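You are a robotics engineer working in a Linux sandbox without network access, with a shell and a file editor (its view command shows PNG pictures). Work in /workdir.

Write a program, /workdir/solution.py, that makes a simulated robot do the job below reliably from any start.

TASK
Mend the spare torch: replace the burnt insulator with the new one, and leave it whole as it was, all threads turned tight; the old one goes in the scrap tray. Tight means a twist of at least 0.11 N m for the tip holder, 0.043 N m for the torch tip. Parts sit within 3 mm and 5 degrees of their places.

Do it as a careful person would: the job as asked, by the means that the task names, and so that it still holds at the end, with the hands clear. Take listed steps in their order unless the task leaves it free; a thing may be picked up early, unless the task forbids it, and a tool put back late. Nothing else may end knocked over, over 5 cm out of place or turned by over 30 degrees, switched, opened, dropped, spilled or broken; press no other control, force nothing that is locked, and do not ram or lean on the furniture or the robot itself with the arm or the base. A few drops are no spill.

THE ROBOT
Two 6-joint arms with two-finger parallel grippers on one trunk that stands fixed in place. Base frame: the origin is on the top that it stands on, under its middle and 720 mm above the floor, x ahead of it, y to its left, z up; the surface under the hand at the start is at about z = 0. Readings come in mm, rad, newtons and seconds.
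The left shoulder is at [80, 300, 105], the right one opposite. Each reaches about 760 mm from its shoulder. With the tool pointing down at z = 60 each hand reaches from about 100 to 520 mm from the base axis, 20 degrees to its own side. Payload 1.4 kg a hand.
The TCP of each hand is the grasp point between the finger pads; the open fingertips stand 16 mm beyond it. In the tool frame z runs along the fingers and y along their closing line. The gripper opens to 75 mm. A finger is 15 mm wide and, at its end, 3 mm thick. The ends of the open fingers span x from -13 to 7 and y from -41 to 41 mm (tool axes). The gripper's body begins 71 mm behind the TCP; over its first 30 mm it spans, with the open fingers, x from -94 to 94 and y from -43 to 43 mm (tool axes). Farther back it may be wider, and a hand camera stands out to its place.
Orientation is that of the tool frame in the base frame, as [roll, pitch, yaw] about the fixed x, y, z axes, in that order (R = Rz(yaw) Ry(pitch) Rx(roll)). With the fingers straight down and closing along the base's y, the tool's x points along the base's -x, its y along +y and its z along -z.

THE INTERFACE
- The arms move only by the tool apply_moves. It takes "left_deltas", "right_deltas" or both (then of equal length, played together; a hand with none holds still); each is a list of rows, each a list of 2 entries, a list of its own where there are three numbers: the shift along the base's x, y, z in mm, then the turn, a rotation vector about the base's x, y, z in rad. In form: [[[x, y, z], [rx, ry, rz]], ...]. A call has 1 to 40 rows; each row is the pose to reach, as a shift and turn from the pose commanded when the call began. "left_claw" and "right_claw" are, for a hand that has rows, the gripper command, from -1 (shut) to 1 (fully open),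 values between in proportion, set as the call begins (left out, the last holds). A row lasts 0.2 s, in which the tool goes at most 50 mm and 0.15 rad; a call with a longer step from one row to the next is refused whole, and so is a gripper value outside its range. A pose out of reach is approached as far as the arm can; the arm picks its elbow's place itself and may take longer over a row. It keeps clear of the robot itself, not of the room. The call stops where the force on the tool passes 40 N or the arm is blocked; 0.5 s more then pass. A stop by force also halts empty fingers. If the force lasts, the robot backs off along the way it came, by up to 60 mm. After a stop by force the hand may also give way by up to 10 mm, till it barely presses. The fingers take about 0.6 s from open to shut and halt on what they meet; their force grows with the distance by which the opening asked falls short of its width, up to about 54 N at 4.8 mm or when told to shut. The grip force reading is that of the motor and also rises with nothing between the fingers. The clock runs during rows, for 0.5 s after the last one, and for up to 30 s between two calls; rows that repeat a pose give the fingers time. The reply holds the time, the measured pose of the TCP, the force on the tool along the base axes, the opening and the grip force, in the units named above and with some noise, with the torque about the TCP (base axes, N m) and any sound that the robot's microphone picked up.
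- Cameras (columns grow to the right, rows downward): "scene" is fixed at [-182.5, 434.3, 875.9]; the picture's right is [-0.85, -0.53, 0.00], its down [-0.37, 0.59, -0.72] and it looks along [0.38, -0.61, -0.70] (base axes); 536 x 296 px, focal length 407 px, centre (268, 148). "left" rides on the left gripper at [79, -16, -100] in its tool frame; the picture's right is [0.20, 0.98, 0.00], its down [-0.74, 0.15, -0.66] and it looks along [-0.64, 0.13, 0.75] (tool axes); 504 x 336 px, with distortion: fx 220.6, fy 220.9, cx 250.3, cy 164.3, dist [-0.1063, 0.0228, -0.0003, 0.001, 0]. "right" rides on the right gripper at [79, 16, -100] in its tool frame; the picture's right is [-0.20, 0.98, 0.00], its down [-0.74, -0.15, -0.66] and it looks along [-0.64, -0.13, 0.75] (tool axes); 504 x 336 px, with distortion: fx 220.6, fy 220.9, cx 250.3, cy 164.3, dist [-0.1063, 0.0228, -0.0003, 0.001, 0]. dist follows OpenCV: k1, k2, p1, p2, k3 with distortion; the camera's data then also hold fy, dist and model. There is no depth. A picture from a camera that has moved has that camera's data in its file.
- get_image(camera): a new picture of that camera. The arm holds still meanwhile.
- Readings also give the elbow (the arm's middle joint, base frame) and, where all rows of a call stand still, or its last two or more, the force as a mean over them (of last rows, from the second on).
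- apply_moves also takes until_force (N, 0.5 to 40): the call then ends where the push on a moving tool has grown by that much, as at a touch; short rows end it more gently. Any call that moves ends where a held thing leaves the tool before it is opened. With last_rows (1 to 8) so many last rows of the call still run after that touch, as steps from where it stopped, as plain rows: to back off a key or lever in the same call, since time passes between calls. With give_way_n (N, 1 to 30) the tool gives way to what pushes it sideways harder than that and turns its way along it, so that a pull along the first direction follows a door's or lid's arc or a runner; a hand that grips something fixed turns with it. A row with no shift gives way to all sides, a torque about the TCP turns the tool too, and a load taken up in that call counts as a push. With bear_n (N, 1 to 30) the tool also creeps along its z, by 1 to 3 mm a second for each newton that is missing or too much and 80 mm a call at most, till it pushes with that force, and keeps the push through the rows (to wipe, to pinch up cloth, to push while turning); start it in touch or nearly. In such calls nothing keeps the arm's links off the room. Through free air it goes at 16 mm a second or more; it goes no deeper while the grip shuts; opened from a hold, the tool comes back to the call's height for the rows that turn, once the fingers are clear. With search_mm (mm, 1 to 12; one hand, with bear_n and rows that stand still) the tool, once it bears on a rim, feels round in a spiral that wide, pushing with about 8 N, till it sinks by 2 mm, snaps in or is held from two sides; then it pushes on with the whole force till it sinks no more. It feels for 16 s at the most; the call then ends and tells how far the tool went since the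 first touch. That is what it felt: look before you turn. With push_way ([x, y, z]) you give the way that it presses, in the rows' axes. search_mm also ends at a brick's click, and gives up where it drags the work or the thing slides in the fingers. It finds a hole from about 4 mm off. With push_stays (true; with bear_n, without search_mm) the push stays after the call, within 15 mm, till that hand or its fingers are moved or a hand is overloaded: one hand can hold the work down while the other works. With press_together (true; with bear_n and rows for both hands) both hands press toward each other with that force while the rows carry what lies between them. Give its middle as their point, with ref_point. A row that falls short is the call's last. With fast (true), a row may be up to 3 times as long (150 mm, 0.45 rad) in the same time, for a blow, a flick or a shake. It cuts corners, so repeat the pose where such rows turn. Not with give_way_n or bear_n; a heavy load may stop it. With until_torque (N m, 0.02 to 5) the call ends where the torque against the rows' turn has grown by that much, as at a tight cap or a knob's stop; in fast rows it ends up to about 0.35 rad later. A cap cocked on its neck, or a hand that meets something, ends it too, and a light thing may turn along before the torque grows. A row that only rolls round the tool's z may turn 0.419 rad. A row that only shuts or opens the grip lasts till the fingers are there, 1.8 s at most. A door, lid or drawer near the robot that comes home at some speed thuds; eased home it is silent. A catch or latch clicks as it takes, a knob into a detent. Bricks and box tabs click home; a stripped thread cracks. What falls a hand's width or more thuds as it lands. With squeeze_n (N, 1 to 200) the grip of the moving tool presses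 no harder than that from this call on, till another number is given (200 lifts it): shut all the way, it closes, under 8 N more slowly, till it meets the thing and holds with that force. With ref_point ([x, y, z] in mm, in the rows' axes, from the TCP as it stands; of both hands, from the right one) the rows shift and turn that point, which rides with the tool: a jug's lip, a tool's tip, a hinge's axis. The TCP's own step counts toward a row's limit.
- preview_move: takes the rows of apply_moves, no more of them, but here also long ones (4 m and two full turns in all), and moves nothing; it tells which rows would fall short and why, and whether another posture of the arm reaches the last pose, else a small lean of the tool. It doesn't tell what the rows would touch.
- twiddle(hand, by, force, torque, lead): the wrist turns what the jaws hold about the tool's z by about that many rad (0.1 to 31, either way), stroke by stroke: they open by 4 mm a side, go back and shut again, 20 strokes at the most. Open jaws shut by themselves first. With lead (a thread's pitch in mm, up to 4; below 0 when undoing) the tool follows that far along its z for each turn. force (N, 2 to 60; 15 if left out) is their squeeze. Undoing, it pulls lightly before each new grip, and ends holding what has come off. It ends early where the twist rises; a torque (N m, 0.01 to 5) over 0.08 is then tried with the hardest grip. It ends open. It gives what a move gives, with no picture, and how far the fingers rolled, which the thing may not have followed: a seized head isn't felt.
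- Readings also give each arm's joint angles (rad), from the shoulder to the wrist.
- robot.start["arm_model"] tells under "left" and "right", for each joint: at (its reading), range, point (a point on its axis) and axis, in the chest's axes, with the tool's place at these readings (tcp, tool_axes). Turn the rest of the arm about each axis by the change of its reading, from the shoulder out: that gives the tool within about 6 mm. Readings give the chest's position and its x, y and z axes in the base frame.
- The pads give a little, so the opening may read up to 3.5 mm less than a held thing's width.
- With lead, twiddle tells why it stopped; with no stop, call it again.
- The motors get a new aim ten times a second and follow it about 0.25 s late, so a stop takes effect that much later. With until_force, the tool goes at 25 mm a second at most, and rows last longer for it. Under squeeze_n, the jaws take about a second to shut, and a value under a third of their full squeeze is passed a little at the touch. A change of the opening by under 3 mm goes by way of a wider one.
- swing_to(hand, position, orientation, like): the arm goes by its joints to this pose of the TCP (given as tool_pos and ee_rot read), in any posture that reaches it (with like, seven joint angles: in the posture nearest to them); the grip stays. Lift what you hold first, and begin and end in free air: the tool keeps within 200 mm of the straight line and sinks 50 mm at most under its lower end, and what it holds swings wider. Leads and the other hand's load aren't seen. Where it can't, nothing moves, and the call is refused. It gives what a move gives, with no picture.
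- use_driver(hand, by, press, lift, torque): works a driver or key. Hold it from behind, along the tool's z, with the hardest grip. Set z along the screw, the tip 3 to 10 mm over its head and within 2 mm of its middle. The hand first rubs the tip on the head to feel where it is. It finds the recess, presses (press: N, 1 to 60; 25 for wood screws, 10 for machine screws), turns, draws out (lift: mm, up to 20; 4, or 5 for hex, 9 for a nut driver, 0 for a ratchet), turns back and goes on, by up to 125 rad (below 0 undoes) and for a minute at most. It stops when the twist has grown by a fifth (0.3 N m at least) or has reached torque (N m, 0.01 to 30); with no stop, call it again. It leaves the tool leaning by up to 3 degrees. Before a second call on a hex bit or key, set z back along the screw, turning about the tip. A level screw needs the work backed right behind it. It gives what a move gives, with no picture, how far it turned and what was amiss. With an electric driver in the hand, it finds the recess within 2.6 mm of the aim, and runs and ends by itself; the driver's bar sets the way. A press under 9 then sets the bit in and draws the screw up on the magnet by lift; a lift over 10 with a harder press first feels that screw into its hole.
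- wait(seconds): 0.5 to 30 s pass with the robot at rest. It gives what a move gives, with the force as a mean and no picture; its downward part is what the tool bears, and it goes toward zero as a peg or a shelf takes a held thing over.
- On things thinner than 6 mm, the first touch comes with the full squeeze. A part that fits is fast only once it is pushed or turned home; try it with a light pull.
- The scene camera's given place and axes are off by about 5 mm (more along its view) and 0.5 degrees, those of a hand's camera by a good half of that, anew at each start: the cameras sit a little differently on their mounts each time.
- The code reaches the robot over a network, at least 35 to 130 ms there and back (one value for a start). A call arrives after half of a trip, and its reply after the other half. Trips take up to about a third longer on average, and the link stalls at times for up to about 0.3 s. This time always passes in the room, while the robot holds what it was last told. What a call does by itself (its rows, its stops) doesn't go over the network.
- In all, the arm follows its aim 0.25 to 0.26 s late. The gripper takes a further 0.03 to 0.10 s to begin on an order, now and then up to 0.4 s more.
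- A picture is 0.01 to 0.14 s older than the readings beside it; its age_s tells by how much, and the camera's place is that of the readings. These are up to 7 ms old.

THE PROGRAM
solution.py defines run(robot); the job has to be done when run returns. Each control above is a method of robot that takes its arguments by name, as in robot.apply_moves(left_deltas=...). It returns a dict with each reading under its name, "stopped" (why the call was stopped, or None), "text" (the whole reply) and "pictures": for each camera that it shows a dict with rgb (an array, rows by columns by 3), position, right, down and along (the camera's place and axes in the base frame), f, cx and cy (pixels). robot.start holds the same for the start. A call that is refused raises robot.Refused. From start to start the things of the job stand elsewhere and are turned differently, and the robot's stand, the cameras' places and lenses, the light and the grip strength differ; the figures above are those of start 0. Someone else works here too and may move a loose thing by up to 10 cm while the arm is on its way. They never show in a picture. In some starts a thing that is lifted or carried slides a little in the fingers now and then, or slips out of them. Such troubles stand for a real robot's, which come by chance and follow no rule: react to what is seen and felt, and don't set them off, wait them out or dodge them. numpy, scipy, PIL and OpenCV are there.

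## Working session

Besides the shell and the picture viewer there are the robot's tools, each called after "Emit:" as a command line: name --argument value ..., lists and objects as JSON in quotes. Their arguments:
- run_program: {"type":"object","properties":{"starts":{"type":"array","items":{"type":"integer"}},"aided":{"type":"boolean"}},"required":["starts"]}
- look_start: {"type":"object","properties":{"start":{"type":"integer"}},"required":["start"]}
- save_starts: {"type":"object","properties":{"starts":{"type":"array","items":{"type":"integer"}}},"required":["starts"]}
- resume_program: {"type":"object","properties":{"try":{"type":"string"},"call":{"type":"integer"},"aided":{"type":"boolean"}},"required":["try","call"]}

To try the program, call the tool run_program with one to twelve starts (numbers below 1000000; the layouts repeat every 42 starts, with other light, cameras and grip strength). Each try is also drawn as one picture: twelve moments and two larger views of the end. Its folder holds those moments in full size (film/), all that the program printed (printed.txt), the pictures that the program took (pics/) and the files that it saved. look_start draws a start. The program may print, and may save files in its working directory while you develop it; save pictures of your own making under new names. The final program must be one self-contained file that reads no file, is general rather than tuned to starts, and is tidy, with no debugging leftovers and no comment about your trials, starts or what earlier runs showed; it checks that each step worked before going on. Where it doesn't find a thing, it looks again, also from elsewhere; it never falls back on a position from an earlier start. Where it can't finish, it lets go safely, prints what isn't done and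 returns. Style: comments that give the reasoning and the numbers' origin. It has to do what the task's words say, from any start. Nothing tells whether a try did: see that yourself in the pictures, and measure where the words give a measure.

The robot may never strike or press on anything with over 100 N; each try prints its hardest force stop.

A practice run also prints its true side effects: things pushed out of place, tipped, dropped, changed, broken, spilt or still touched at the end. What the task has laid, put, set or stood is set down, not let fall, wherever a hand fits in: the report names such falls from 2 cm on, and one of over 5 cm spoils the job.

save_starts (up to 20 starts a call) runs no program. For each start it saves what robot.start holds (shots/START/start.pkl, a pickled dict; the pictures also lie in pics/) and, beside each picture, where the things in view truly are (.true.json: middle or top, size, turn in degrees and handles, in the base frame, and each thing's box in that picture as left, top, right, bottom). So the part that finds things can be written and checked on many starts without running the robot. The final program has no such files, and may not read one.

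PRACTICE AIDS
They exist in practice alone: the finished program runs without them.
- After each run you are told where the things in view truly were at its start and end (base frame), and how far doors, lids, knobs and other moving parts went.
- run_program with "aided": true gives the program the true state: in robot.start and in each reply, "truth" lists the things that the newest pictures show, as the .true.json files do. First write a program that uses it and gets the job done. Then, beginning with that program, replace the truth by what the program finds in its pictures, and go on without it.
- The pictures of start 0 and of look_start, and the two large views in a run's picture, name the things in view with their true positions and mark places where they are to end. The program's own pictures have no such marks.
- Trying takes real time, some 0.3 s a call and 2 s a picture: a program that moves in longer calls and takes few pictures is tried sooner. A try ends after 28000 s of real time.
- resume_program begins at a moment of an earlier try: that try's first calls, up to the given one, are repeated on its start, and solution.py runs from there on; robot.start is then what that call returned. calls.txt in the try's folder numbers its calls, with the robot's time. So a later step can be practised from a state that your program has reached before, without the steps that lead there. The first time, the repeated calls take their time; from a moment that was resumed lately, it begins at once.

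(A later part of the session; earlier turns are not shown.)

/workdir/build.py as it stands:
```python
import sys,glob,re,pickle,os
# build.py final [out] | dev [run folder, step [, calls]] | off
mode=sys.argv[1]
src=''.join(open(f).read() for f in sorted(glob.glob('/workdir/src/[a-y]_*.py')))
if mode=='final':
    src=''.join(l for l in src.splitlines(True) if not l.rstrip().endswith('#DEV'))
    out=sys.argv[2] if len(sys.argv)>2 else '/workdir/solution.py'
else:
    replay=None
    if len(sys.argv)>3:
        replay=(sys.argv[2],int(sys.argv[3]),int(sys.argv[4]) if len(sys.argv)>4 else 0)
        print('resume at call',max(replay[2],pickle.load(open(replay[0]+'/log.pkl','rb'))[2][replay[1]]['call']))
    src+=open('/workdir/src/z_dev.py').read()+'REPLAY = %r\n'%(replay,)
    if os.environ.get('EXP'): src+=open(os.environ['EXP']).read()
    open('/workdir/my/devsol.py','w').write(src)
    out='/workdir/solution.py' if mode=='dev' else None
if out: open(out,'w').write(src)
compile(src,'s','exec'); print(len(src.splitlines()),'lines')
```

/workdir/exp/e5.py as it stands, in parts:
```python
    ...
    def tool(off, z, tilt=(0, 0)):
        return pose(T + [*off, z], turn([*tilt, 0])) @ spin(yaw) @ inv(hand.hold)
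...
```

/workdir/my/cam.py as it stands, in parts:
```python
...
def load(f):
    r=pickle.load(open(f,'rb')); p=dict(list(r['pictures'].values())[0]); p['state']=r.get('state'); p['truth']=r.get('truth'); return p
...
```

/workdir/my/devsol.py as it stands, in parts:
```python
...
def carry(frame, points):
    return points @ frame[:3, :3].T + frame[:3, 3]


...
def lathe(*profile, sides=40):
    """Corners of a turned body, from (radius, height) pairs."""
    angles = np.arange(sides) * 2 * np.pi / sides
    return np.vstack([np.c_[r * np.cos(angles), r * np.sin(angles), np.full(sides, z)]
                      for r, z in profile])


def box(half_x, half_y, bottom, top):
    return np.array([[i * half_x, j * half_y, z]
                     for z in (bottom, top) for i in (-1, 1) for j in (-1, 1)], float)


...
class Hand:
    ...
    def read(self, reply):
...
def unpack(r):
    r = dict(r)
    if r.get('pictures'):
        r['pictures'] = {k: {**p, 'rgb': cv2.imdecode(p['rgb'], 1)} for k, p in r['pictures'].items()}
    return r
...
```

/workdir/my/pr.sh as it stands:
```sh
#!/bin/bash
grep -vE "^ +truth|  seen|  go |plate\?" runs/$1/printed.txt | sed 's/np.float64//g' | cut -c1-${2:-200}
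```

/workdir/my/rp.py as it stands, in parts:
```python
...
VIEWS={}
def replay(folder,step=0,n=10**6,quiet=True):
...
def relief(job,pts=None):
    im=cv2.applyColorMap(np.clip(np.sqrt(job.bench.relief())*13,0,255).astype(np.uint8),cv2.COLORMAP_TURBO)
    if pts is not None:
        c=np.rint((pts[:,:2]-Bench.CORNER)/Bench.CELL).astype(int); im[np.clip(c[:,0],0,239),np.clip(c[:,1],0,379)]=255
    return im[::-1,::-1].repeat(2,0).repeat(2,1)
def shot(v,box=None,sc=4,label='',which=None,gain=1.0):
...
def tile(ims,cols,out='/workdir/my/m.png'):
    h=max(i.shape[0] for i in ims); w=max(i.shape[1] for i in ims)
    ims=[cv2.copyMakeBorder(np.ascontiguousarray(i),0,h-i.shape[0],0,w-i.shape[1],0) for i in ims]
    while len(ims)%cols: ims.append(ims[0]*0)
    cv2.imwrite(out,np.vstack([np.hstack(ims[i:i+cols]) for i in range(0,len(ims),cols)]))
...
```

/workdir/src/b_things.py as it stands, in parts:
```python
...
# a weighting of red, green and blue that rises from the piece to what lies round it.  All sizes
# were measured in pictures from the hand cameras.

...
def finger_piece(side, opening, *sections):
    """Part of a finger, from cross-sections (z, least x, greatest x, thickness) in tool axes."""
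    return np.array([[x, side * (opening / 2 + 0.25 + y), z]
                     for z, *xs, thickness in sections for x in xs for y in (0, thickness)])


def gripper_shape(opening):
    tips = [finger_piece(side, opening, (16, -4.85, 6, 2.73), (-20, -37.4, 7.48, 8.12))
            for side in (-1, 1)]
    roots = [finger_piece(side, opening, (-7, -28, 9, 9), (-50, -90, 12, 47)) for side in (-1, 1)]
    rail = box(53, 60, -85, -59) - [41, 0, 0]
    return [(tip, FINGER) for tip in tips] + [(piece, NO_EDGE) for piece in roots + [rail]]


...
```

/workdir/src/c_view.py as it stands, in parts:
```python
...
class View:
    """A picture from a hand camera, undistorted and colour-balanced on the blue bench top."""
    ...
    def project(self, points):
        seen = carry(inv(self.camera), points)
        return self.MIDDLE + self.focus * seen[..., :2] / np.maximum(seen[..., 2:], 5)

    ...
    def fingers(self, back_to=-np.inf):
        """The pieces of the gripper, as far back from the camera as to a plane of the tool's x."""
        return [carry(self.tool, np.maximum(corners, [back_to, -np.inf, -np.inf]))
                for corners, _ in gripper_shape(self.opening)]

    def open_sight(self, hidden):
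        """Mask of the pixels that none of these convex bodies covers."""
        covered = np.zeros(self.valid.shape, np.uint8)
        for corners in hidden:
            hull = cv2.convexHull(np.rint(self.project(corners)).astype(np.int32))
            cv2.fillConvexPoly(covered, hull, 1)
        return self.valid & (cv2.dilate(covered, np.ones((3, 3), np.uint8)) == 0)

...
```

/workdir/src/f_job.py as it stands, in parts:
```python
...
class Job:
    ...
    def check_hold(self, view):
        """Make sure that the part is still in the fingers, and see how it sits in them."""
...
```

View /workdir/my/m.png

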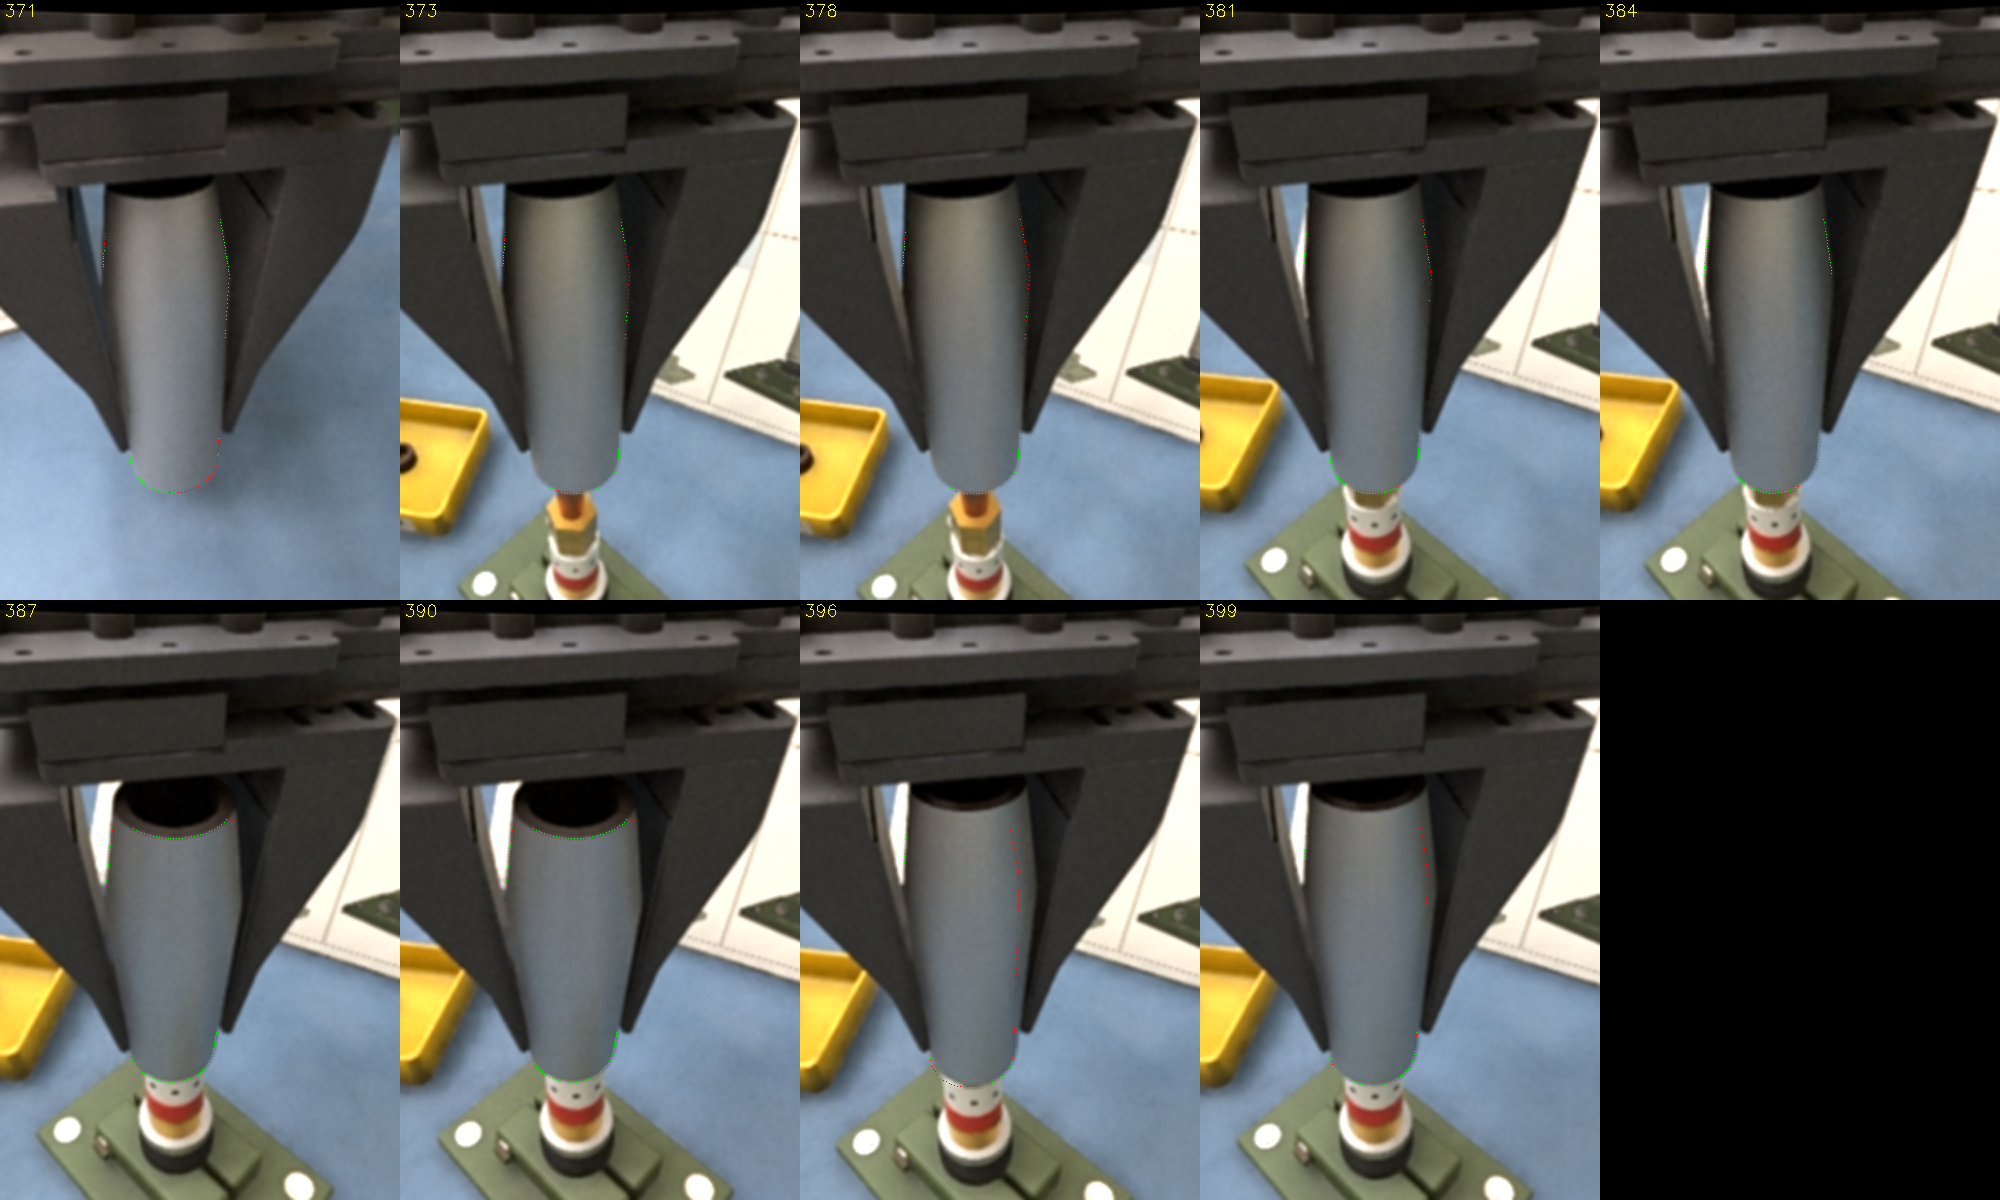

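```bash
cd /workdir/my; python - <<'E'
from rp import *
import pickle,devsol
job=replay('runs/025_start5',9,371); v=VIEWS[371]
for p in [(12,0,-55),(12,0,-59),(12,0,-63),(12,0,-66),(0,0,-59),(0,0,-63),(12,14,-50),(0,14,-50),(12,-14,-50)]: print(p,v.project(carry(v.tool,np.array([p],float))))
top=carry(v.tool@job.hand.hold,lathe((10.27,88))); print(v.project(top).min(0),v.project(top).max(0)); print(carry(job.hand.hold,lathe((10.27,88))).mean(0))
m=v.open_sight(v.fingers(0)); im=np.clip(v.image*1.5,0,255).astype(np.uint8)[...,::-1].copy(); im[~m,2]=np.minimum(im[~m,2].astype(int)+60,255)
cv2.imwrite('m.png',cv2.resize(im[::-1,::-1],None,fx=2,fy=2))
E
```

```text
(12, 0, -55) [[297.98 268.55]]
(12, 0, -59) [[297.88 279.47]]
(12, 0, -63) [[297.76 291.36]]
(12, 0, -66) [[297.67 300.97]]
(0, 0, -59) [[304.83 296.25]]
(0, 0, -63) [[305.   307.59]]
(12, 14, -50) [[337.38 251.34]]
(0, 14, -50) [[340.32 269.72]]
(12, -14, -50) [[260.68 260.56]]
[282.69 290.83] [334.94 308.75]
[ -8.45   0.   -56.81]
```

View /workdir/my/m.png

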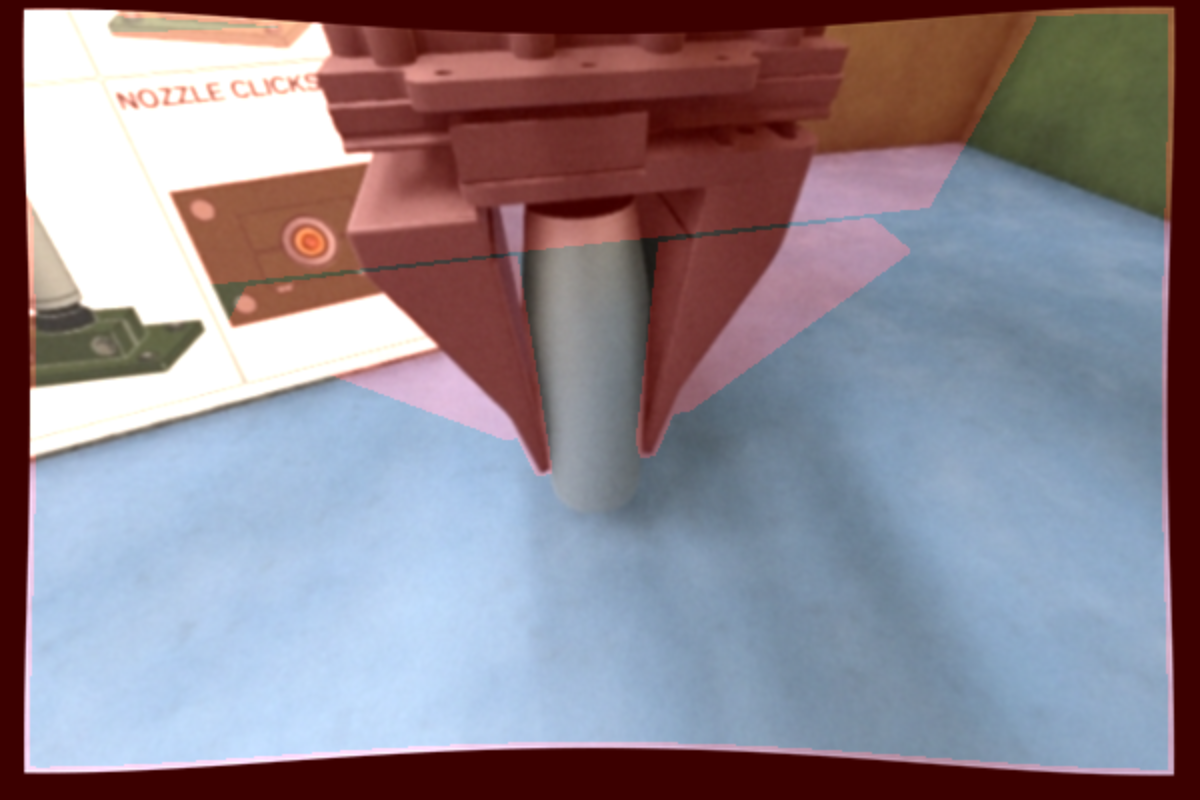

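```bash
cd /workdir; python - <<'E'
s=open('src/b_things.py').read()
s=s.replace("""    roots = [finger_piece(side, opening, (-7, -28, 9, 9), (-50, -90, 12, 47)) for side in (-1, 1)]
    rail = box(53, 60, -85, -59) - [41, 0, 0]""","""    roots = [finger_piece(side, opening, (-7, -28, 9, 9), (-50, -90, 12, 47), (-66, -90, 12, 47))
             for side in (-1, 1)]
    rail = box(53, 60, -85, -65) - [41, 0, 0]""")
open('src/b_things.py','w').write(s)
E
python build.py off; cd my; python - <<'E'
from rp import *
import pickle,devsol
start,log,states=pickle.load(open('/workdir/runs/025_start5/log.pkl','rb'))
job=replay('runs/025_start5',9,371); hand=job.hand; ims=[]
for k in (371,373,378,381,384,387,390,396,399):
    hand.read(log[k-2][2]); v=View(unpack(log[k-1][2])['pictures']['right'],hand.pose,hand.mount,hand.opening)
    job.check_hold(v)
E
cd ..; python build.py dev
```

```text
1517 lines
1517 lines
Traceback (most recent call last):
  File "<stdin>", line 7, in <module>
  File "/workdir/my/devsol.py", line 954, in check_hold
    if not hand.grips(part):
           ~~~~~~~~~~^^^^^^
  File "/workdir/my/devsol.py", line 612, in grips
    return -4 < self.opening - part.width < 2
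                               ^^^^^^^^^^
AttributeError: 'NoneType' object has no attribute 'width'
```

Emit:
run_program --starts '[9,1,16,39]' --aided true

```text
start 9: the program ran to its end; ended at 266 s after 125 calls; force stops 0; side effects: tn diffuser is still touched; picture: runs/026_start9/film.png
truly, at the start (base frame, mm): new insulator middle [62.0, 88.0, 6.0], turned 68.0 degrees; torch nozzle middle [165.0, -5.0, 94.0], turned -90.0 degrees; scrap tray top [228.0, 171.0, 4.0], turned 80.0 degrees; leaflet middle [516.0, -127.0, 133.0], turned -85.0 degrees; scrap tray middle [228.0, 171.0, 14.0], turned 80.0 degrees
truly, at the end (base frame, mm): new insulator middle [62.0, 88.0, 6.0], turned 68.0 degrees; gas diffuser middle [166.0, -2.0, 159.0], turned -93.0 degrees; tip holder middle [266.0, -194.0, 11.0], turned -60.0 degrees; torch nozzle middle [263.0, -75.0, 44.0], turned -112.0 degrees; burnt insulator middle [165.0, -5.0, 68.0], turned -91.0 degrees; scrap tray top [228.0, 171.0, 4.0], turned 80.0 degrees; scrap tray middle [228.0, 171.0, 14.0], turned 80.0 degrees; leaflet middle [516.0, -127.0, 133.0], turned -85.0 degrees
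fuser [ -75. -144.] 102.59 105.45 291.63
[ 122] SET DOWN gas diffuser
Trouble in taking the gas diffuser off: the right hand has no free way to [ -74. -145.   58.].
      go [ 0.   0.  42.4] -> [-0.5 -1.6 -0.1 -2.6  0.9  0. ]
         truth new insulator [62.0, 88.0, 6.0]; gas diffuser [166.0, -2.0, 159.0] tilt 2; torch nozzle [263.0, -75.0, 44.0]; burnt insulator [165.0, -5.0, 68.0]; scrap tray [228.0, 171.0, 14.0]
[ 125]   seen [-0.35 -0.73 -0.18 -0.18 -0.09  0.04] 1.00 310 at [  0.5    0.1  169.94]
[ 125] park gas diffuser [ -75. -144.] 102.59 105.45 291.63
[ 125] SET DOWN gas diffuser
Traceback (most recent call last):
  File "solution.py", line 1439, in run
    step()
    ~~~~^^
  File "solution.py", line 1407, in <lambda>
    ('taking the gas diffuser off', lambda: self.lay_aside(self.diffuser)),
                                            ~~~~~~~~~~~~~~^^^^^^^^^^^^^^^
  File "solution.py", line 1337, in lay_aside
    self.set_down(self.parking_place(part, [self.hand]))
    ~~~~~~~~~~~~~^^^^^^^^^^^^^^^^^^^^^^^^^^^^^^^^^^^^^^^
  File "solution.py", line 1226, in set_down
    yaw, _ = self.bring(place)
             ~~~~~~~~~~^^^^^^^
  File "solution.py", line 1197, in bring
    self.travel(tool_for(raised(place, self.rise(part, place) + 8), yaw, hand.hold))
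    ~~~~~~~~~~~^^^^^^^^^^^^^^^^^^^^^^^^^^^^^^^^^^^^^^^^^^^^^^^^^^^^^^^^^^^^^^^^^^^^^
  File "solution.py", line 1096, in travel
    raise Trouble(f'the {hand.side} hand has no free way to {target[:3, 3].round()}')
<run_path>.Trouble: the right hand has no free way to [ -74. -145.   58.]

During handling of the above exception, another exception occurred:

Traceback (most recent call last):
  File "solution.py", line 1512, in run
    try: _run(DEV)
         ~~~~^^^^^
  File "solution.py", line 1443, in run
    job.recover()
    ~~~~~~~~~~~^^
  File "solution.py", line 1427, in recover
    self.set_down(self.parking_place(part, [hand]))
    ~~~~~~~~~~~~~^^^^^^^^^^^^^^^^^^^^^^^^^^^^^^^^^^
  File "solution.py", line 1226, in set_down
    yaw, _ = self.bring(place)
             ~~~~~~~~~~^^^^^^^
  File "solution.py", line 1197, in bring
    self.travel(tool_for(raised(place, self.rise(part, place) + 8), yaw, hand.hold))
    ~~~~~~~~~~~^^^^^^^^^^^^^^^^^^^^^^^^^^^^^^^^^^^^^^^^^^^^^^^^^^^^^^^^^^^^^^^^^^^^^
  File "solution.py", line 1096, in travel
    raise Trouble(f'the {hand.side} hand has no free way to {target[:3, 3].round()}')
<run_path>.Trouble: the right hand has no free way to [ -74. -145.   58.]

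start 1: the program ran to its end; ended at 268 s after 118 calls; force stops 0; side effects: tn diffuser is still touched; picture: runs/026_start1/film.png
truly, at the start (base frame, mm): new insulator middle [131.0, -25.0, 6.0], turned 23.0 degrees; torch nozzle middle [215.0, -55.0, 94.0], turned -90.0 degrees; scrap tray top [192.0, 93.0, 4.0], turned -9.0 degrees; leaflet middle [500.0, -84.0, 133.0], turned -105.0 degrees; scrap tray middle [192.0, 93.0, 14.0], turned -9.0 degrees
truly, at the end (base frame, mm): new insulator middle [131.0, -25.0, 6.0], turned 23.0 degrees; gas diffuser middle [218.0, -52.0, 153.0], turned -89.0 degrees; torch tip middle [113.0, -104.0, 31.0], turned 22.0 degrees; torch nozzle middle [290.0, -147.0, 44.0], turned -69.0 degrees; burnt insulator middle [215.0, -55.0, 68.0], turned -90.0 degrees; scrap tray top [192.0, 93.0, 4.0], turned -9.0 degrees; scrap tray middle [192.0, 93.0, 14.0], turned -9.0 degrees; leaflet middle [500.0, -84.0, 133.0], turned -105.0 degrees
r [ 267. -309.] 103.13 104.93 171.44
[ 115] SET DOWN gas diffuser
Trouble in taking the gas diffuser off: the right hand has no free way to [ 266. -309.   58.].
      go [ 0.   0.  41.1] -> [-1.9 -1.8  6.7 -0.8  0.6  0.2]
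         truth new insulator [131.0, -25.0, 6.0]; gas diffuser [218.0, -52.0, 153.0] tilt 1; torch nozzle [290.0, -147.0, 44.0]; burnt insulator [215.0, -55.0, 68.0]; scrap tray [192.0, 93.0, 14.0]
[ 118]   seen [-0.55 -0.38  0.37  0.1  -0.2   0.06] 0.99 329 at [  1.27   1.81 163.65]
[ 118] park gas diffuser [ 267. -309.] 103.13 104.93 171.44
[ 118] SET DOWN gas diffuser
Traceback (most recent call last):
  File "solution.py", line 1439, in run
    step()
    ~~~~^^
  File "solution.py", line 1407, in <lambda>
    ('taking the gas diffuser off', lambda: self.lay_aside(self.diffuser)),
                                            ~~~~~~~~~~~~~~^^^^^^^^^^^^^^^
  File "solution.py", line 1337, in lay_aside
    self.set_down(self.parking_place(part, [self.hand]))
    ~~~~~~~~~~~~~^^^^^^^^^^^^^^^^^^^^^^^^^^^^^^^^^^^^^^^
  File "solution.py", line 1226, in set_down
    yaw, _ = self.bring(place)
             ~~~~~~~~~~^^^^^^^
  File "solution.py", line 1197, in bring
    self.travel(tool_for(raised(place, self.rise(part, place) + 8), yaw, hand.hold))
    ~~~~~~~~~~~^^^^^^^^^^^^^^^^^^^^^^^^^^^^^^^^^^^^^^^^^^^^^^^^^^^^^^^^^^^^^^^^^^^^^
  File "solution.py", line 1096, in travel
    raise Trouble(f'the {hand.side} hand has no free way to {target[:3, 3].round()}')
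<run_path>.Trouble: the right hand has no free way to [ 266. -309.   58.]

During handling of the above exception, another exception occurred:

Traceback (most recent call last):
  File "solution.py", line 1512, in run
    try: _run(DEV)
         ~~~~^^^^^
  File "solution.py", line 1443, in run
    job.recover()
    ~~~~~~~~~~~^^
  File "solution.py", line 1427, in recover
    self.set_down(self.parking_place(part, [hand]))
    ~~~~~~~~~~~~~^^^^^^^^^^^^^^^^^^^^^^^^^^^^^^^^^^
  File "solution.py", line 1226, in set_down
    yaw, _ = self.bring(place)
             ~~~~~~~~~~^^^^^^^
  File "solution.py", line 1197, in bring
    self.travel(tool_for(raised(place, self.rise(part, place) + 8), yaw, hand.hold))
    ~~~~~~~~~~~^^^^^^^^^^^^^^^^^^^^^^^^^^^^^^^^^^^^^^^^^^^^^^^^^^^^^^^^^^^^^^^^^^^^^
  File "solution.py", line 1096, in travel
    raise Trouble(f'the {hand.side} hand has no free way to {target[:3, 3].round()}')
<run_path>.Trouble: the right hand has no free way to [ 266. -309.   58.]

start 16: the program ran to its end; ended at 616 s after 303 calls; force stops 0; side effects: none; picture: runs/026_start16/film.png
truly, at the start (base frame, mm): torch nozzle middle [165.0, -155.0, 94.0], turned -90.0 degrees; scrap tray top [124.0, 61.0, 4.0], turned 104.0 degrees; leaflet middle [474.0, -191.0, 133.0], turned -83.0 degrees; scrap tray middle [124.0, 61.0, 14.0], turned 104.0 degrees
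truly, at the end (base frame, mm): torch nozzle middle [165.0, -155.0, 94.0], turned -97.0 degrees; scrap tray top [124.0, 61.0, 4.0], turned 104.0 degrees; leaflet middle [474.0, -191.0, 133.0], turned -83.0 degrees; scrap tray middle [124.0, 61.0, 14.0], turned 104.0 degrees
  0.5  1.4  0.2  0.  -0.3]
         truth new insulator [165.0, -155.0, 68.0]; gas diffuser [165.0, -155.0, 83.0]; tip holder [165.0, -155.0, 103.0]; torch tip [165.0, -155.0, 123.0]; torch nozzle [166.0, -156.0, 185.0]; burnt insulator [127.0, 65.0, 10.0]; scrap tray [124.0, 61.0, 14.0]
[ 285]   seen [ 0.23 -0.21 -0.51  0.13  0.12  0.13] 1.00 251 at [ -0.32  -1.72 171.78]
[ 285]   held nozzle [-0.17  0.31  0.34] 0.88 138 | slid [-0.25  0.59  0.57] 0.87 140 opening 28.30
[ 285]   off by [-0.43  0.72  1.88 -0.01 -0.07 -0.4 ]
      go [ -0.4   0.7 -22.1] -> [-0.4  1.  -0.8  0.4 -0.2 -0.3]
      go [-0.4  1.  -0.8] -> [ 1.2  0.2  0.2  0.2 -0.2 -0.1]
         truth new insulator [165.0, -155.0, 68.0]; gas diffuser [165.0, -155.0, 83.0]; tip holder [165.0, -155.0, 103.0]; torch nozzle [164.0, -156.0, 162.0]; burnt insulator [127.0, 65.0, 10.0]; scrap tray [124.0, 61.0, 14.0]
[ 288]   seen [ 0.52 -0.07  0.24  0.01  0.24 -0.02] 0.99 281 at [ -1.43  -1.29 149.75]
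[ 288]   held nozzle [-0.11  0.29  0.35] 0.86 138 | slid [-0.22  0.6   0.6 ] 0.84 140 opening 28.30
[ 288]   off by [ 0.71  0.34 -0.1   0.17 -0.48 -0.09]
[ 289]   lowered [-1.44 -0.85  3.73] [-0.4, 0.4, 8.2] [0.02, -0.04, 0.03]
[ 291]   lowered [ 0.2   0.4  -5.48] [0.4, 0.7, -0.2] [-0.02, -0.01, -0.05]
      go [-0.2 -0.3 -7.5] -> [ 0.6  0.8  0.6  0.   0.1 -0.2]
         truth new insulator [165.0, -155.0, 68.0]; gas diffuser [165.0, -155.0, 83.0]; torch nozzle [164.0, -156.0, 140.0] tilt 1; burnt insulator [127.0, 65.0, 10.0]; scrap tray [124.0, 61.0, 14.0]
[ 293]   seen [-0.16  0.14  0.18 -0.06  0.18  0.17] 1.00 304 at [ -1.48  -1.57 127.23]
[ 293]   held nozzle [-0.19  0.18  0.16] 0.80 138 | slid [-0.3   0.47  0.41] 0.80 138 opening 28.30
[ 293]   off by [ 0.79  0.65  0.29 -0.08  0.07 -0.4 ]
[ 294]   lowered [-1.08 -0.86 -6.83] [1.4, 0.7, 0.2] [-0.02, 0.0, 0.01]
[ 295]   lowered [-0.06  0.48  3.14] [-0.5, 0.6, 12.4] [0.02, 0.04, 0.05]
[ 296] ['heard: snap']
[ 296]   pressed [ 0.02  0.57 48.44] [0.4, 0.3, 20.9] [-0.06, 0.11, 0.08]
      go [ 0.   0.  84.7] -> [-1.6  0.4 -0.1 -0.1  0.1 -0.3]
         truth torch tip [165.0, -155.0, 123.0]; torch nozzle [165.0, -155.0, 94.0]; burnt insulator [127.0, 65.0, 10.0]; scrap tray [124.0, 61.0, 14.0]
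[ 300]   seen [-0.01  0.45 -0.11  0.04 -0.17  0.04] 1.00 227 at [  0.98  -0.6  165.95]
[ 300]   height nozzle [-0.28 -0.29 49.89] 0.85 170
[ 300] STEP 10 clearing the hands cpu 20.92
[ 300] travel [-11.66 -17.13 160.  ] clear 15 at 170.00 170.00
The torch is mended.

start 39: the program ran to its end; ended at 338 s after 155 calls; force stops 0; side effects: none; picture: runs/026_start39/film.png
truly, at the start (base frame, mm): new insulator middle [56.0, -106.0, 6.0], turned 167.0 degrees; torch nozzle middle [165.0, -105.0, 94.0], turned -90.0 degrees; scrap tray top [256.0, -19.0, 4.0], turned 127.0 degrees; leaflet middle [479.0, 16.0, 133.0], turned -85.0 degrees; scrap tray middle [256.0, -19.0, 14.0], turned 127.0 degrees
truly, at the end (base frame, mm): new insulator middle [56.0, -106.0, 6.0], turned 167.0 degrees; tip holder middle [265.0, -263.0, 11.0], turned -139.0 degrees; torch tip middle [265.0, -263.0, 31.0], turned -139.0 degrees; torch nozzle middle [279.0, -139.0, 44.0], turned -72.0 degrees; scrap tray middle [256.0, -19.0, 14.0], turned 127.0 degrees; leaflet middle [479.0, 16.0, 133.0], turned -85.0 degrees
sulator [56.0, -106.0, 6.0]; gas diffuser [153.0, 17.0, 9.0]; tip holder [265.0, -263.0, 11.0]; torch tip [265.0, -263.0, 31.0]; torch nozzle [279.0, -139.0, 44.0]; burnt insulator [259.0, -19.0, 10.0]; scrap tray [256.0, -19.0, 14.0]
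[ 149]   seen no plate 0.74 70
[ 150] travel [-109.2    -1.76   58.  ] clear 9 at 189.85 58.00
         truth new insulator [56.0, -106.0, 6.0]; gas diffuser [153.0, 17.0, 9.0]; tip holder [265.0, -263.0, 11.0]; torch tip [265.0, -263.0, 31.0]; torch nozzle [279.0, -139.0, 44.0]; burnt insulator [259.0, -19.0, 10.0]; scrap tray [256.0, -19.0, 14.0]
[ 152]   seen no plate 0.51 443
[ 152]   locate new insulator [-103.07  -12.22    0.  ] 0.87 102
Trouble in fitting the new insulator: the new insulator is not where it was.
[ 155]   STOPPED ['left hand out of reach, approached as far as the arm can: row 5 (row 5: the arm would meet the other arm; short by 5.0 mm and 0.0 rad)']
Traceback (most recent call last):
  File "solution.py", line 1439, in run
    step()
    ~~~~^^
  File "solution.py", line 1409, in <lambda>
    ('fitting the new insulator', lambda: self.fit_ring(self.new)),
                                          ~~~~~~~~~~~~~^^^^^^^^^^
  File "solution.py", line 1351, in fit_ring
    self.fetch(part, self.bench.seat(part.seat), self.hands)
    ~~~~~~~~~~^^^^^^^^^^^^^^^^^^^^^^^^^^^^^^^^^^^^^^^^^^^^^^
  File "solution.py", line 1187, in fetch
    self.take(part, plan)
    ~~~~~~~~~^^^^^^^^^^^^
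  File "solution.py", line 1169, in take
    self.reach_round(part, plan.yaw, plan.hold)
    ~~~~~~~~~~~~~~~~^^^^^^^^^^^^^^^^^^^^^^^^^^^
  File "solution.py", line 1131, in reach_round
    raise Trouble(f'the {part.name} is not where it was')
<run_path>.Trouble: the new insulator is not where it was

During handling of the above exception, another exception occurred:

Traceback (most recent call last):
  File "solution.py", line 1512, in run
    try: _run(DEV)
         ~~~~^^^^^
  File "solution.py", line 1443, in run
    job.recover()
    ~~~~~~~~~~~^^
  File "solution.py", line 1424, in recover
    hand.go(raised(hand.pose, max(170 - hand.pose[2, 3], 0)), tries=1)
    ~~~~~~~^^^^^^^^^^^^^^^^^^^^^^^^^^^^^^^^^^^^^^^^^^^^^^^^^^^^^^^^^^^
  File "solution.py", line 594, in go
    self.follow(self.line(self.pose, target))
    ~~~~~~~~~~~^^^^^^^^^^^^^^^^^^^^^^^^^^^^^^
  File "solution.py", line 581, in follow
    raise Trouble(f'the {self.side} hand was stopped ({stopped})')
<run_path>.Trouble: the left hand was stopped (out of reach)
```

```bash
cd /workdir; for s in 9 1 39; do echo == $s; my/pr.sh 026_start$s 150 | grep -E "STEP|park|plan|travel|Trouble|stroke|turned|lowered|tray|mount"; done; python build.py off; cd my; python - <<'E'
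from rp import *
ims=[]
for s in (9,1,39):
    job=replay(f'runs/026_start{s}',3); ims.append(relief(job))
tile(ims,2)
E
```

```text
== 9
[   0] STEP 0 finding the things cpu 0.50
[   6] mount [ 79.59  14.5  -99.84] 1.00 115
[  20] tray? [ 70.62 181.2   -2.82] 0.89 71
[  20] STEP 1 taking the nozzle off cpu 3.11
[  20] park nozzle [276. -63.] 61.77 104.93 122.16
[  20] plan nozzle ('right', (13.0), 'lean', (-0.1), 'swing', (0.0))
[  21] travel [ -0.35  -0.93 166.  ] clear 9 at 190.01 166.00
[  30] park nozzle [276. -63.] 61.77 104.93 122.16
[  30] travel [ 98.53 -72.11  69.38] clear 9 at 184.38 184.38
[  33]   lowered [-2.3  -1.43 -0.4 ] [0.9, 2.0, 8.7] [-0.14, 0.0, -0.03]
[  37] STEP 2 taking the tip holder off cpu 4.60
[  37] stroke 180.00 0.00
[  38] travel [  0.   0. 166.] clear 9 at 157.95 166.00
[  45]   turned 16.40 [0.36, -0.35, -0.08] [0.0, -1.4, -9.4] rose 1.82
[  53]   turned 16.60 [0.42, -0.35, -0.05] [0.5, -1.3, -7.6] rose 1.57
[  61]   turned 16.60 [0.43, -0.35, -0.02] [0.3, -1.4, -7.4] rose 1.64
[  73]   turned 16.60 [0.33, -0.31, -0.05] [1.2, -1.4, -9.1] rose 1.71
[  83]   turned 16.60 [0.39, -0.29, -0.04] [1.4, -2.1, -9.7] rose 1.83
[  91]   turned 16.60 [0.41, -0.34, -0.07] [1.2, -2.5, -9.6] rose 1.77
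[  99]   turned 16.60 [0.01, 0.01, -0.03] [0.0, 0.0, -2.6] rose 7.20
[ 101] park tip holder [ 276. -183.] 89.88 105.00 118.55
[ 101] travel [  97.33 -192.54   58.02] clear 15 at 143.02 143.02
[ 104]   lowered [-1.83  1.77 -0.8 ] [0.8, 1.7, 7.9] [-0.09, -0.09, -0.02]
[ 108] STEP 3 taking the gas diffuser off cpu 7.77
[ 108] park gas diffuser [ -75. -144.] 102.59 105.45 291.63
[ 108] plan gas diffuser ('right', (15.0), 'lean', (-0.0), 'swing', (0.0))
[ 109] travel [  0.   0. 128.] clear 9 at 101.73 128.00
[ 122] park gas diffuser [ -75. -144.] 102.59 105.45 291.63
Trouble in taking the gas diffuser off: the right hand has no free way to [ -74. -145.   58.].
[ 125] park gas diffuser [ -75. -144.] 102.59 105.45 291.63
    self.set_down(self.parking_place(part, [self.hand]))
    self.travel(tool_for(raised(place, self.rise(part, place) + 8), yaw, hand.hold))
  File "solution.py", line 1096, in travel
    raise Trouble(f'the {hand.side} hand has no free way to {target[:3, 3].round()}')
<run_path>.Trouble: the right hand has no free way to [ -74. -145.   58.]
    self.set_down(self.parking_place(part, [hand]))
    self.travel(tool_for(raised(place, self.rise(part, place) + 8), yaw, hand.hold))
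  File "solution.py", line 1096, in travel
    raise Trouble(f'the {hand.side} hand has no free way to {target[:3, 3].round()}')
<run_path>.Trouble: the right hand has no free way to [ -74. -145.   58.]
== 1
[   0] STEP 0 finding the things cpu 0.51
[   6] mount [  80.8    17.59 -104.41] 1.00 109
[  20] tray? [-27.18 150.71  -1.83] 0.89 83
[  20] STEP 1 taking the nozzle off cpu 3.53
[  20] park nozzle [ 288. -138.] 49.17 83.32 119.79
[  20] plan nozzle ('right', (3.9), 'lean', (-0.1), 'swing', (0.0))
[  21] travel [ -0.51  -0.86 166.  ] clear 9 at 190.28 166.00
[  29] park nozzle [ 288. -138.] 49.17 83.93 119.79
[  29] travel [ 79.87 -90.26  68.87] clear 9 at 183.87 183.87
[  32]   lowered [-1.98  0.88 -0.97] [0.2, 1.6, 7.4] [-0.07, 0.01, 0.02]
[  36] STEP 2 taking the tip holder off cpu 5.28
[  36] stroke 180.00 0.00
[  37] travel [  0.   0. 166.] clear 9 at 157.56 166.00
[  45]   turned 18.90 [0.19, -0.22, -0.05] [0.6, -1.1, -8.7] rose 2.23
[  54]   turned 18.90 [0.3, -0.32, -0.03] [-0.1, -2.3, -10.1] rose 2.46
[  64]   turned 18.90 [0.34, -0.32, -0.05] [0.2, -1.5, -9.2] rose 2.29
[  72]   turned 18.90 [0.21, -0.25, -0.02] [1.3, -2.2, -10.1] rose 2.21
[  80]   turned 18.90 [0.28, -0.29, -0.03] [-0.8, -2.9, -7.3] rose 2.16
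[  88]   turned 18.90 [0.28, -0.29, -0.07] [0.5, -1.8, -10.4] rose 2.36
[  96]   turned 18.90 [0.03, -0.03, -0.01] [-0.1, -1.1, -2.0] rose 9.23
[  98] park tip holder [108. -99.] 63.00 90.59 80.32
[  98] travel [-99.94 -50.16  60.16] clear 9 at 131.73 130.16
[ 101]   lowered [ 0.35 -0.97 -1.79] [1.0, 0.0, 7.9] [0.03, -0.02, 0.01]
[ 105] STEP 3 taking the gas diffuser off cpu 8.17
[ 105] park gas diffuser [ 267. -309.] 103.13 104.93 171.44
[ 105] plan gas diffuser ('right', (13.4), 'lean', (-0.0), 'swing', (0.0))
[ 106] travel [  0.   0. 128.] clear 9 at 99.43 128.00
[ 115] park gas diffuser [ 267. -309.] 103.13 104.93 171.44
Trouble in taking the gas diffuser off: the right hand has no free way to [ 266. -309.   58.].
[ 118] park gas diffuser [ 267. -309.] 103.13 104.93 171.44
    self.set_down(self.parking_place(part, [self.hand]))
    self.travel(tool_for(raised(place, self.rise(part, place) + 8), yaw, hand.hold))
  File "solution.py", line 1096, in travel
    raise Trouble(f'the {hand.side} hand has no free way to {target[:3, 3].round()}')
<run_path>.Trouble: the right hand has no free way to [ 266. -309.   58.]
    self.set_down(self.parking_place(part, [hand]))
    self.travel(tool_for(raised(place, self.rise(part, place) + 8), yaw, hand.hold))
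  File "solution.py", line 1096, in travel
    raise Trouble(f'the {hand.side} hand has no free way to {target[:3, 3].round()}')
<run_path>.Trouble: the right hand has no free way to [ 266. -309.   58.]
== 39
[   0] STEP 0 finding the things cpu 0.55
[   6] mount [ 73.99  15.85 -92.5 ] 0.99 125
[  20] tray? [94.07 90.63 -3.9 ] 0.87 122
[  20] STEP 1 taking the nozzle off cpu 2.25
[  20] park nozzle [ 276. -138.] 55.73 104.91 121.16
[  20] plan nozzle ('right', (9.9), 'lean', (-0.1), 'swing', (0.0))
[  21] travel [ -0.45  -0.89 166.  ] clear 9 at 190.25 166.00
[  29] park nozzle [ 276. -138.] 55.73 104.91 121.16
[  29] travel [116.69 -33.2   70.21] clear 9 at 185.21 185.21
[  32]   lowered [-2.2  -0.97 -0.24] [-0.6, -0.3, 8.2] [0.09, -0.07, -0.05]
[  36] STEP 2 taking the tip holder off cpu 3.95
[  36] stroke 240.00 -0.06
[  37] travel [  0.   0. 166.] clear 9 at 156.89 166.00
[  46]   turned 16.60 [0.53, -0.33, -0.04] [0.3, -2.4, -11.9] rose 1.66
[  56]   turned 16.60 [0.29, -0.31, -0.01] [-0.1, -1.7, -13.2] rose 1.58
[  66]   turned 16.60 [0.36, -0.3, -0.03] [-0.1, -1.2, -11.0] rose 1.71
[  76]   turned 16.60 [0.26, -0.31, -0.04] [-0.1, -0.6, -11.1] rose 1.64
[  86]   turned 16.60 [0.04, 0.03, -0.03] [0.4, -0.5, -2.7] rose 8.67
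[  88] park tip holder [ 264. -261.] 81.59 105.59 120.81
[  88] travel [ 104.2  -155.05   60.1 ] clear 15 at 145.10 145.10
[  92]   lowered [-2.38 -1.02 -2.05] [1.1, 0.1, 7.8] [-0.04, 0.07, 0.01]
[  96] STEP 3 taking the gas diffuser off cpu 6.61
[  96] park gas diffuser [147.  18.] 39.54 94.18 124.67
[  96] plan gas diffuser ('right', (12.9), 'lean', (-0.0), 'swing', (0.0))
[  97] travel [  0.   0. 128.] clear 9 at 115.77 128.00
[ 105] park gas diffuser [147.  18.] 39.54 94.18 124.67
[ 105] travel [-11.95 123.4   59.58] clear 15 at 144.58 144.58
[ 108]   lowered [ 0.32 -1.33 -0.04] [0.5, 0.7, 7.8] [0.08, 0.03, -0.01]
[ 112] STEP 4 scrapping the burnt insulator cpu 7.99
[ 112] plan burnt insulator ('right', (7.0), 'lean', (-0.1), 'swing', (0.0))
[ 113] travel [ -0.45  -0.89 128.  ] clear 9 at 58.76 128.00
[ 121] travel [91.53 86.88 61.99] clear 9 at 131.99 131.99
[ 123] tray? [95.86 93.77 -0.45] 0.78 312
[ 124]   lowered [-1.19 -1.69 -1.37] [-1.4, -0.5, 6.7] [0.0, -0.04, 0.0]
[ 128] STEP 5 fitting the new insulator cpu 10.58
[ 128] plan new insulator ('left', (3.0), 'lean', (-0.0), 'swing', (-0.26))
[ 128] travel [-15.03 -69.92 160.  ] clear 9 at 58.75 160.00
[ 133] mount [  80.3   -17.04 -103.25] 0.48 110
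[ 135] mount [ 77.25 -17.96 -98.63] 0.69 116
[ 137] mount [ 77.25 -17.88 -98.51] 0.89 117
[ 150] travel [-109.2    -1.76   58.  ] clear 9 at 189.85 58.00
Trouble in fitting the new insulator: the new insulator is not where it was.
    self.take(part, plan)
    self.reach_round(part, plan.yaw, plan.hold)
    raise Trouble(f'the {part.name} is not where it was')
<run_path>.Trouble: the new insulator is not where it was
    raise Trouble(f'the {self.side} hand was stopped ({stopped})')
<run_path>.Trouble: the left hand was stopped (out of reach)
1517 lines
```

View /workdir/my/m.png

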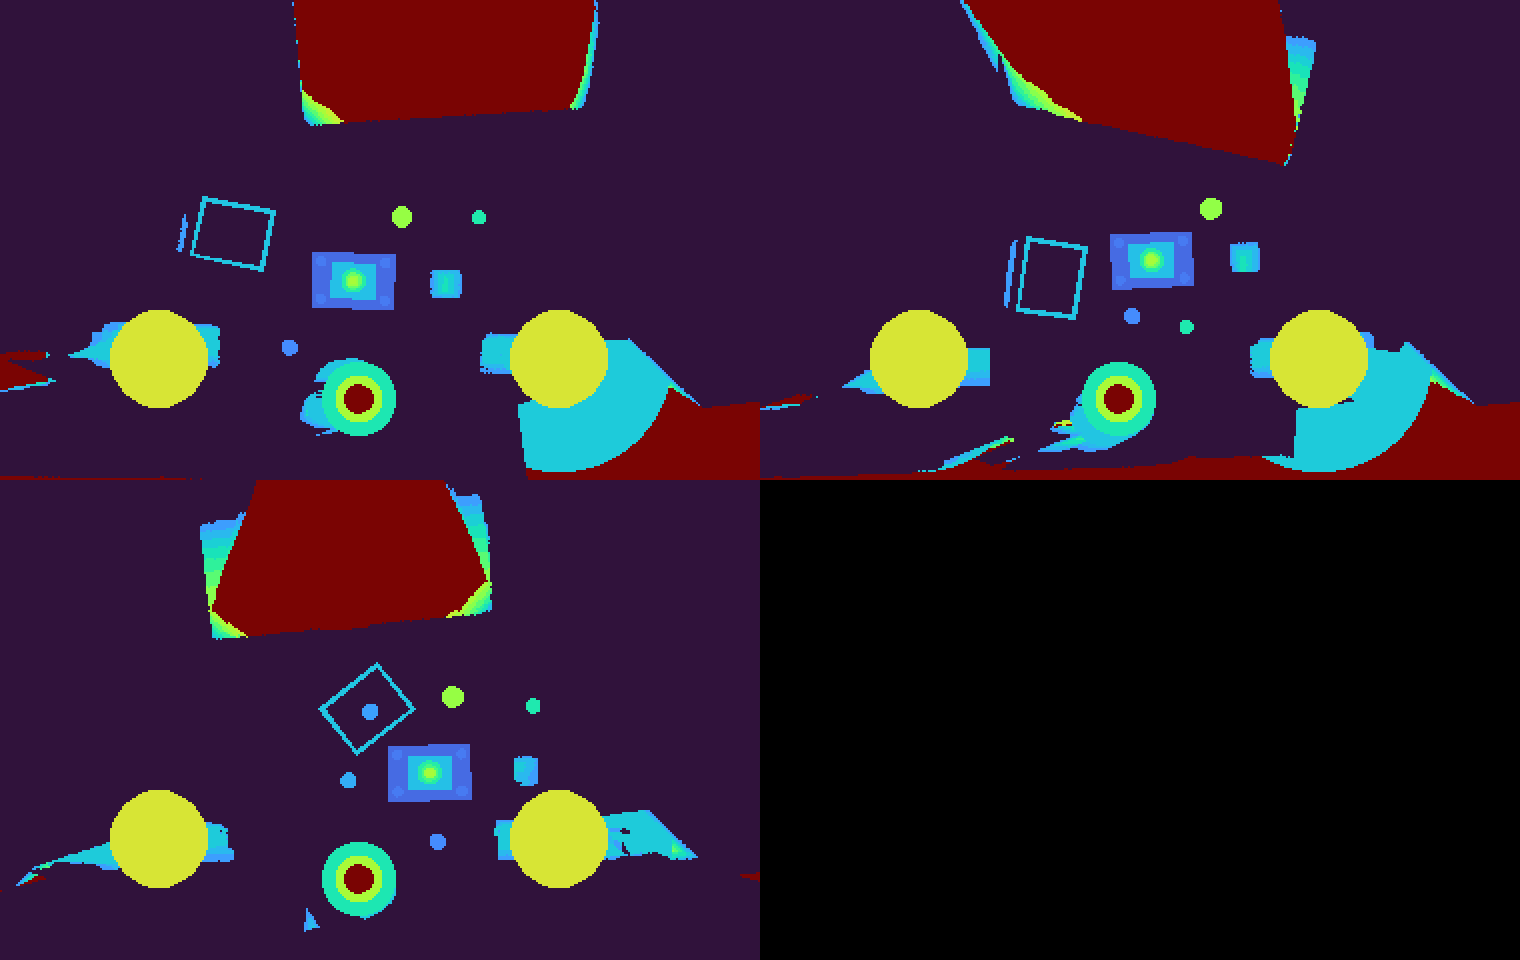

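```bash
cd /workdir; grep -E "seen|plate" runs/026_start39/printed.txt | tail -14 | cut -c1-150; cd my; python - <<'E'
from rp import *
job=replay('runs/026_start39',5)
ks=sorted(VIEWS); print(ks)
tile([shot(VIEWS[k],(0,0,600,400),1,k) for k in ks[:-1]]+[shot(VIEWS[ks[-1]],(0,0,600,400),1,'last')],3)
E
```

```text
[ 115]   seen [-0.91  0.06  0.96 -0.29  0.07  0.35] 0.99 308 at [ -0.68  -1.18 129.22]
[ 117]   seen [-0.09 -0.63  0.22 -0.08  0.17 -0.03] 1.00 380 at [-0.58 -2.29 82.08]
[ 121]   seen [-0.1   0.69 -0.3  -0.05 -0.   -0.07] 1.00 313 at [ -0.1   -1.85 126.54]
[ 123]   seen no plate 0.00 0
[ 128]   seen no plate 0.00 0
[ 139]   seen no plate 0 0
[ 141]   seen no plate 0 0
[ 143]   plate? [140.96 -70.94   0.  ] [143.54 -72.91   2.78] 0.70 60
[ 143]   seen no plate 0 0
[ 145]   plate? [145.45 -72.01   0.  ] [148.73 -91.53 -12.49] 0.71 195
[ 145]   seen [-14.22  -8.4    5.82  -1.4   -2.25   3.09] 0.71 195 at [ 11.16 312.37 195.02]
[ 147]   seen no plate 0.68 96
[ 149]   seen no plate 0.74 70
[ 152]   seen no plate 0.51 443
[133, 135, 137, 139, 141, 143, 145, 147, 149, 152]
```

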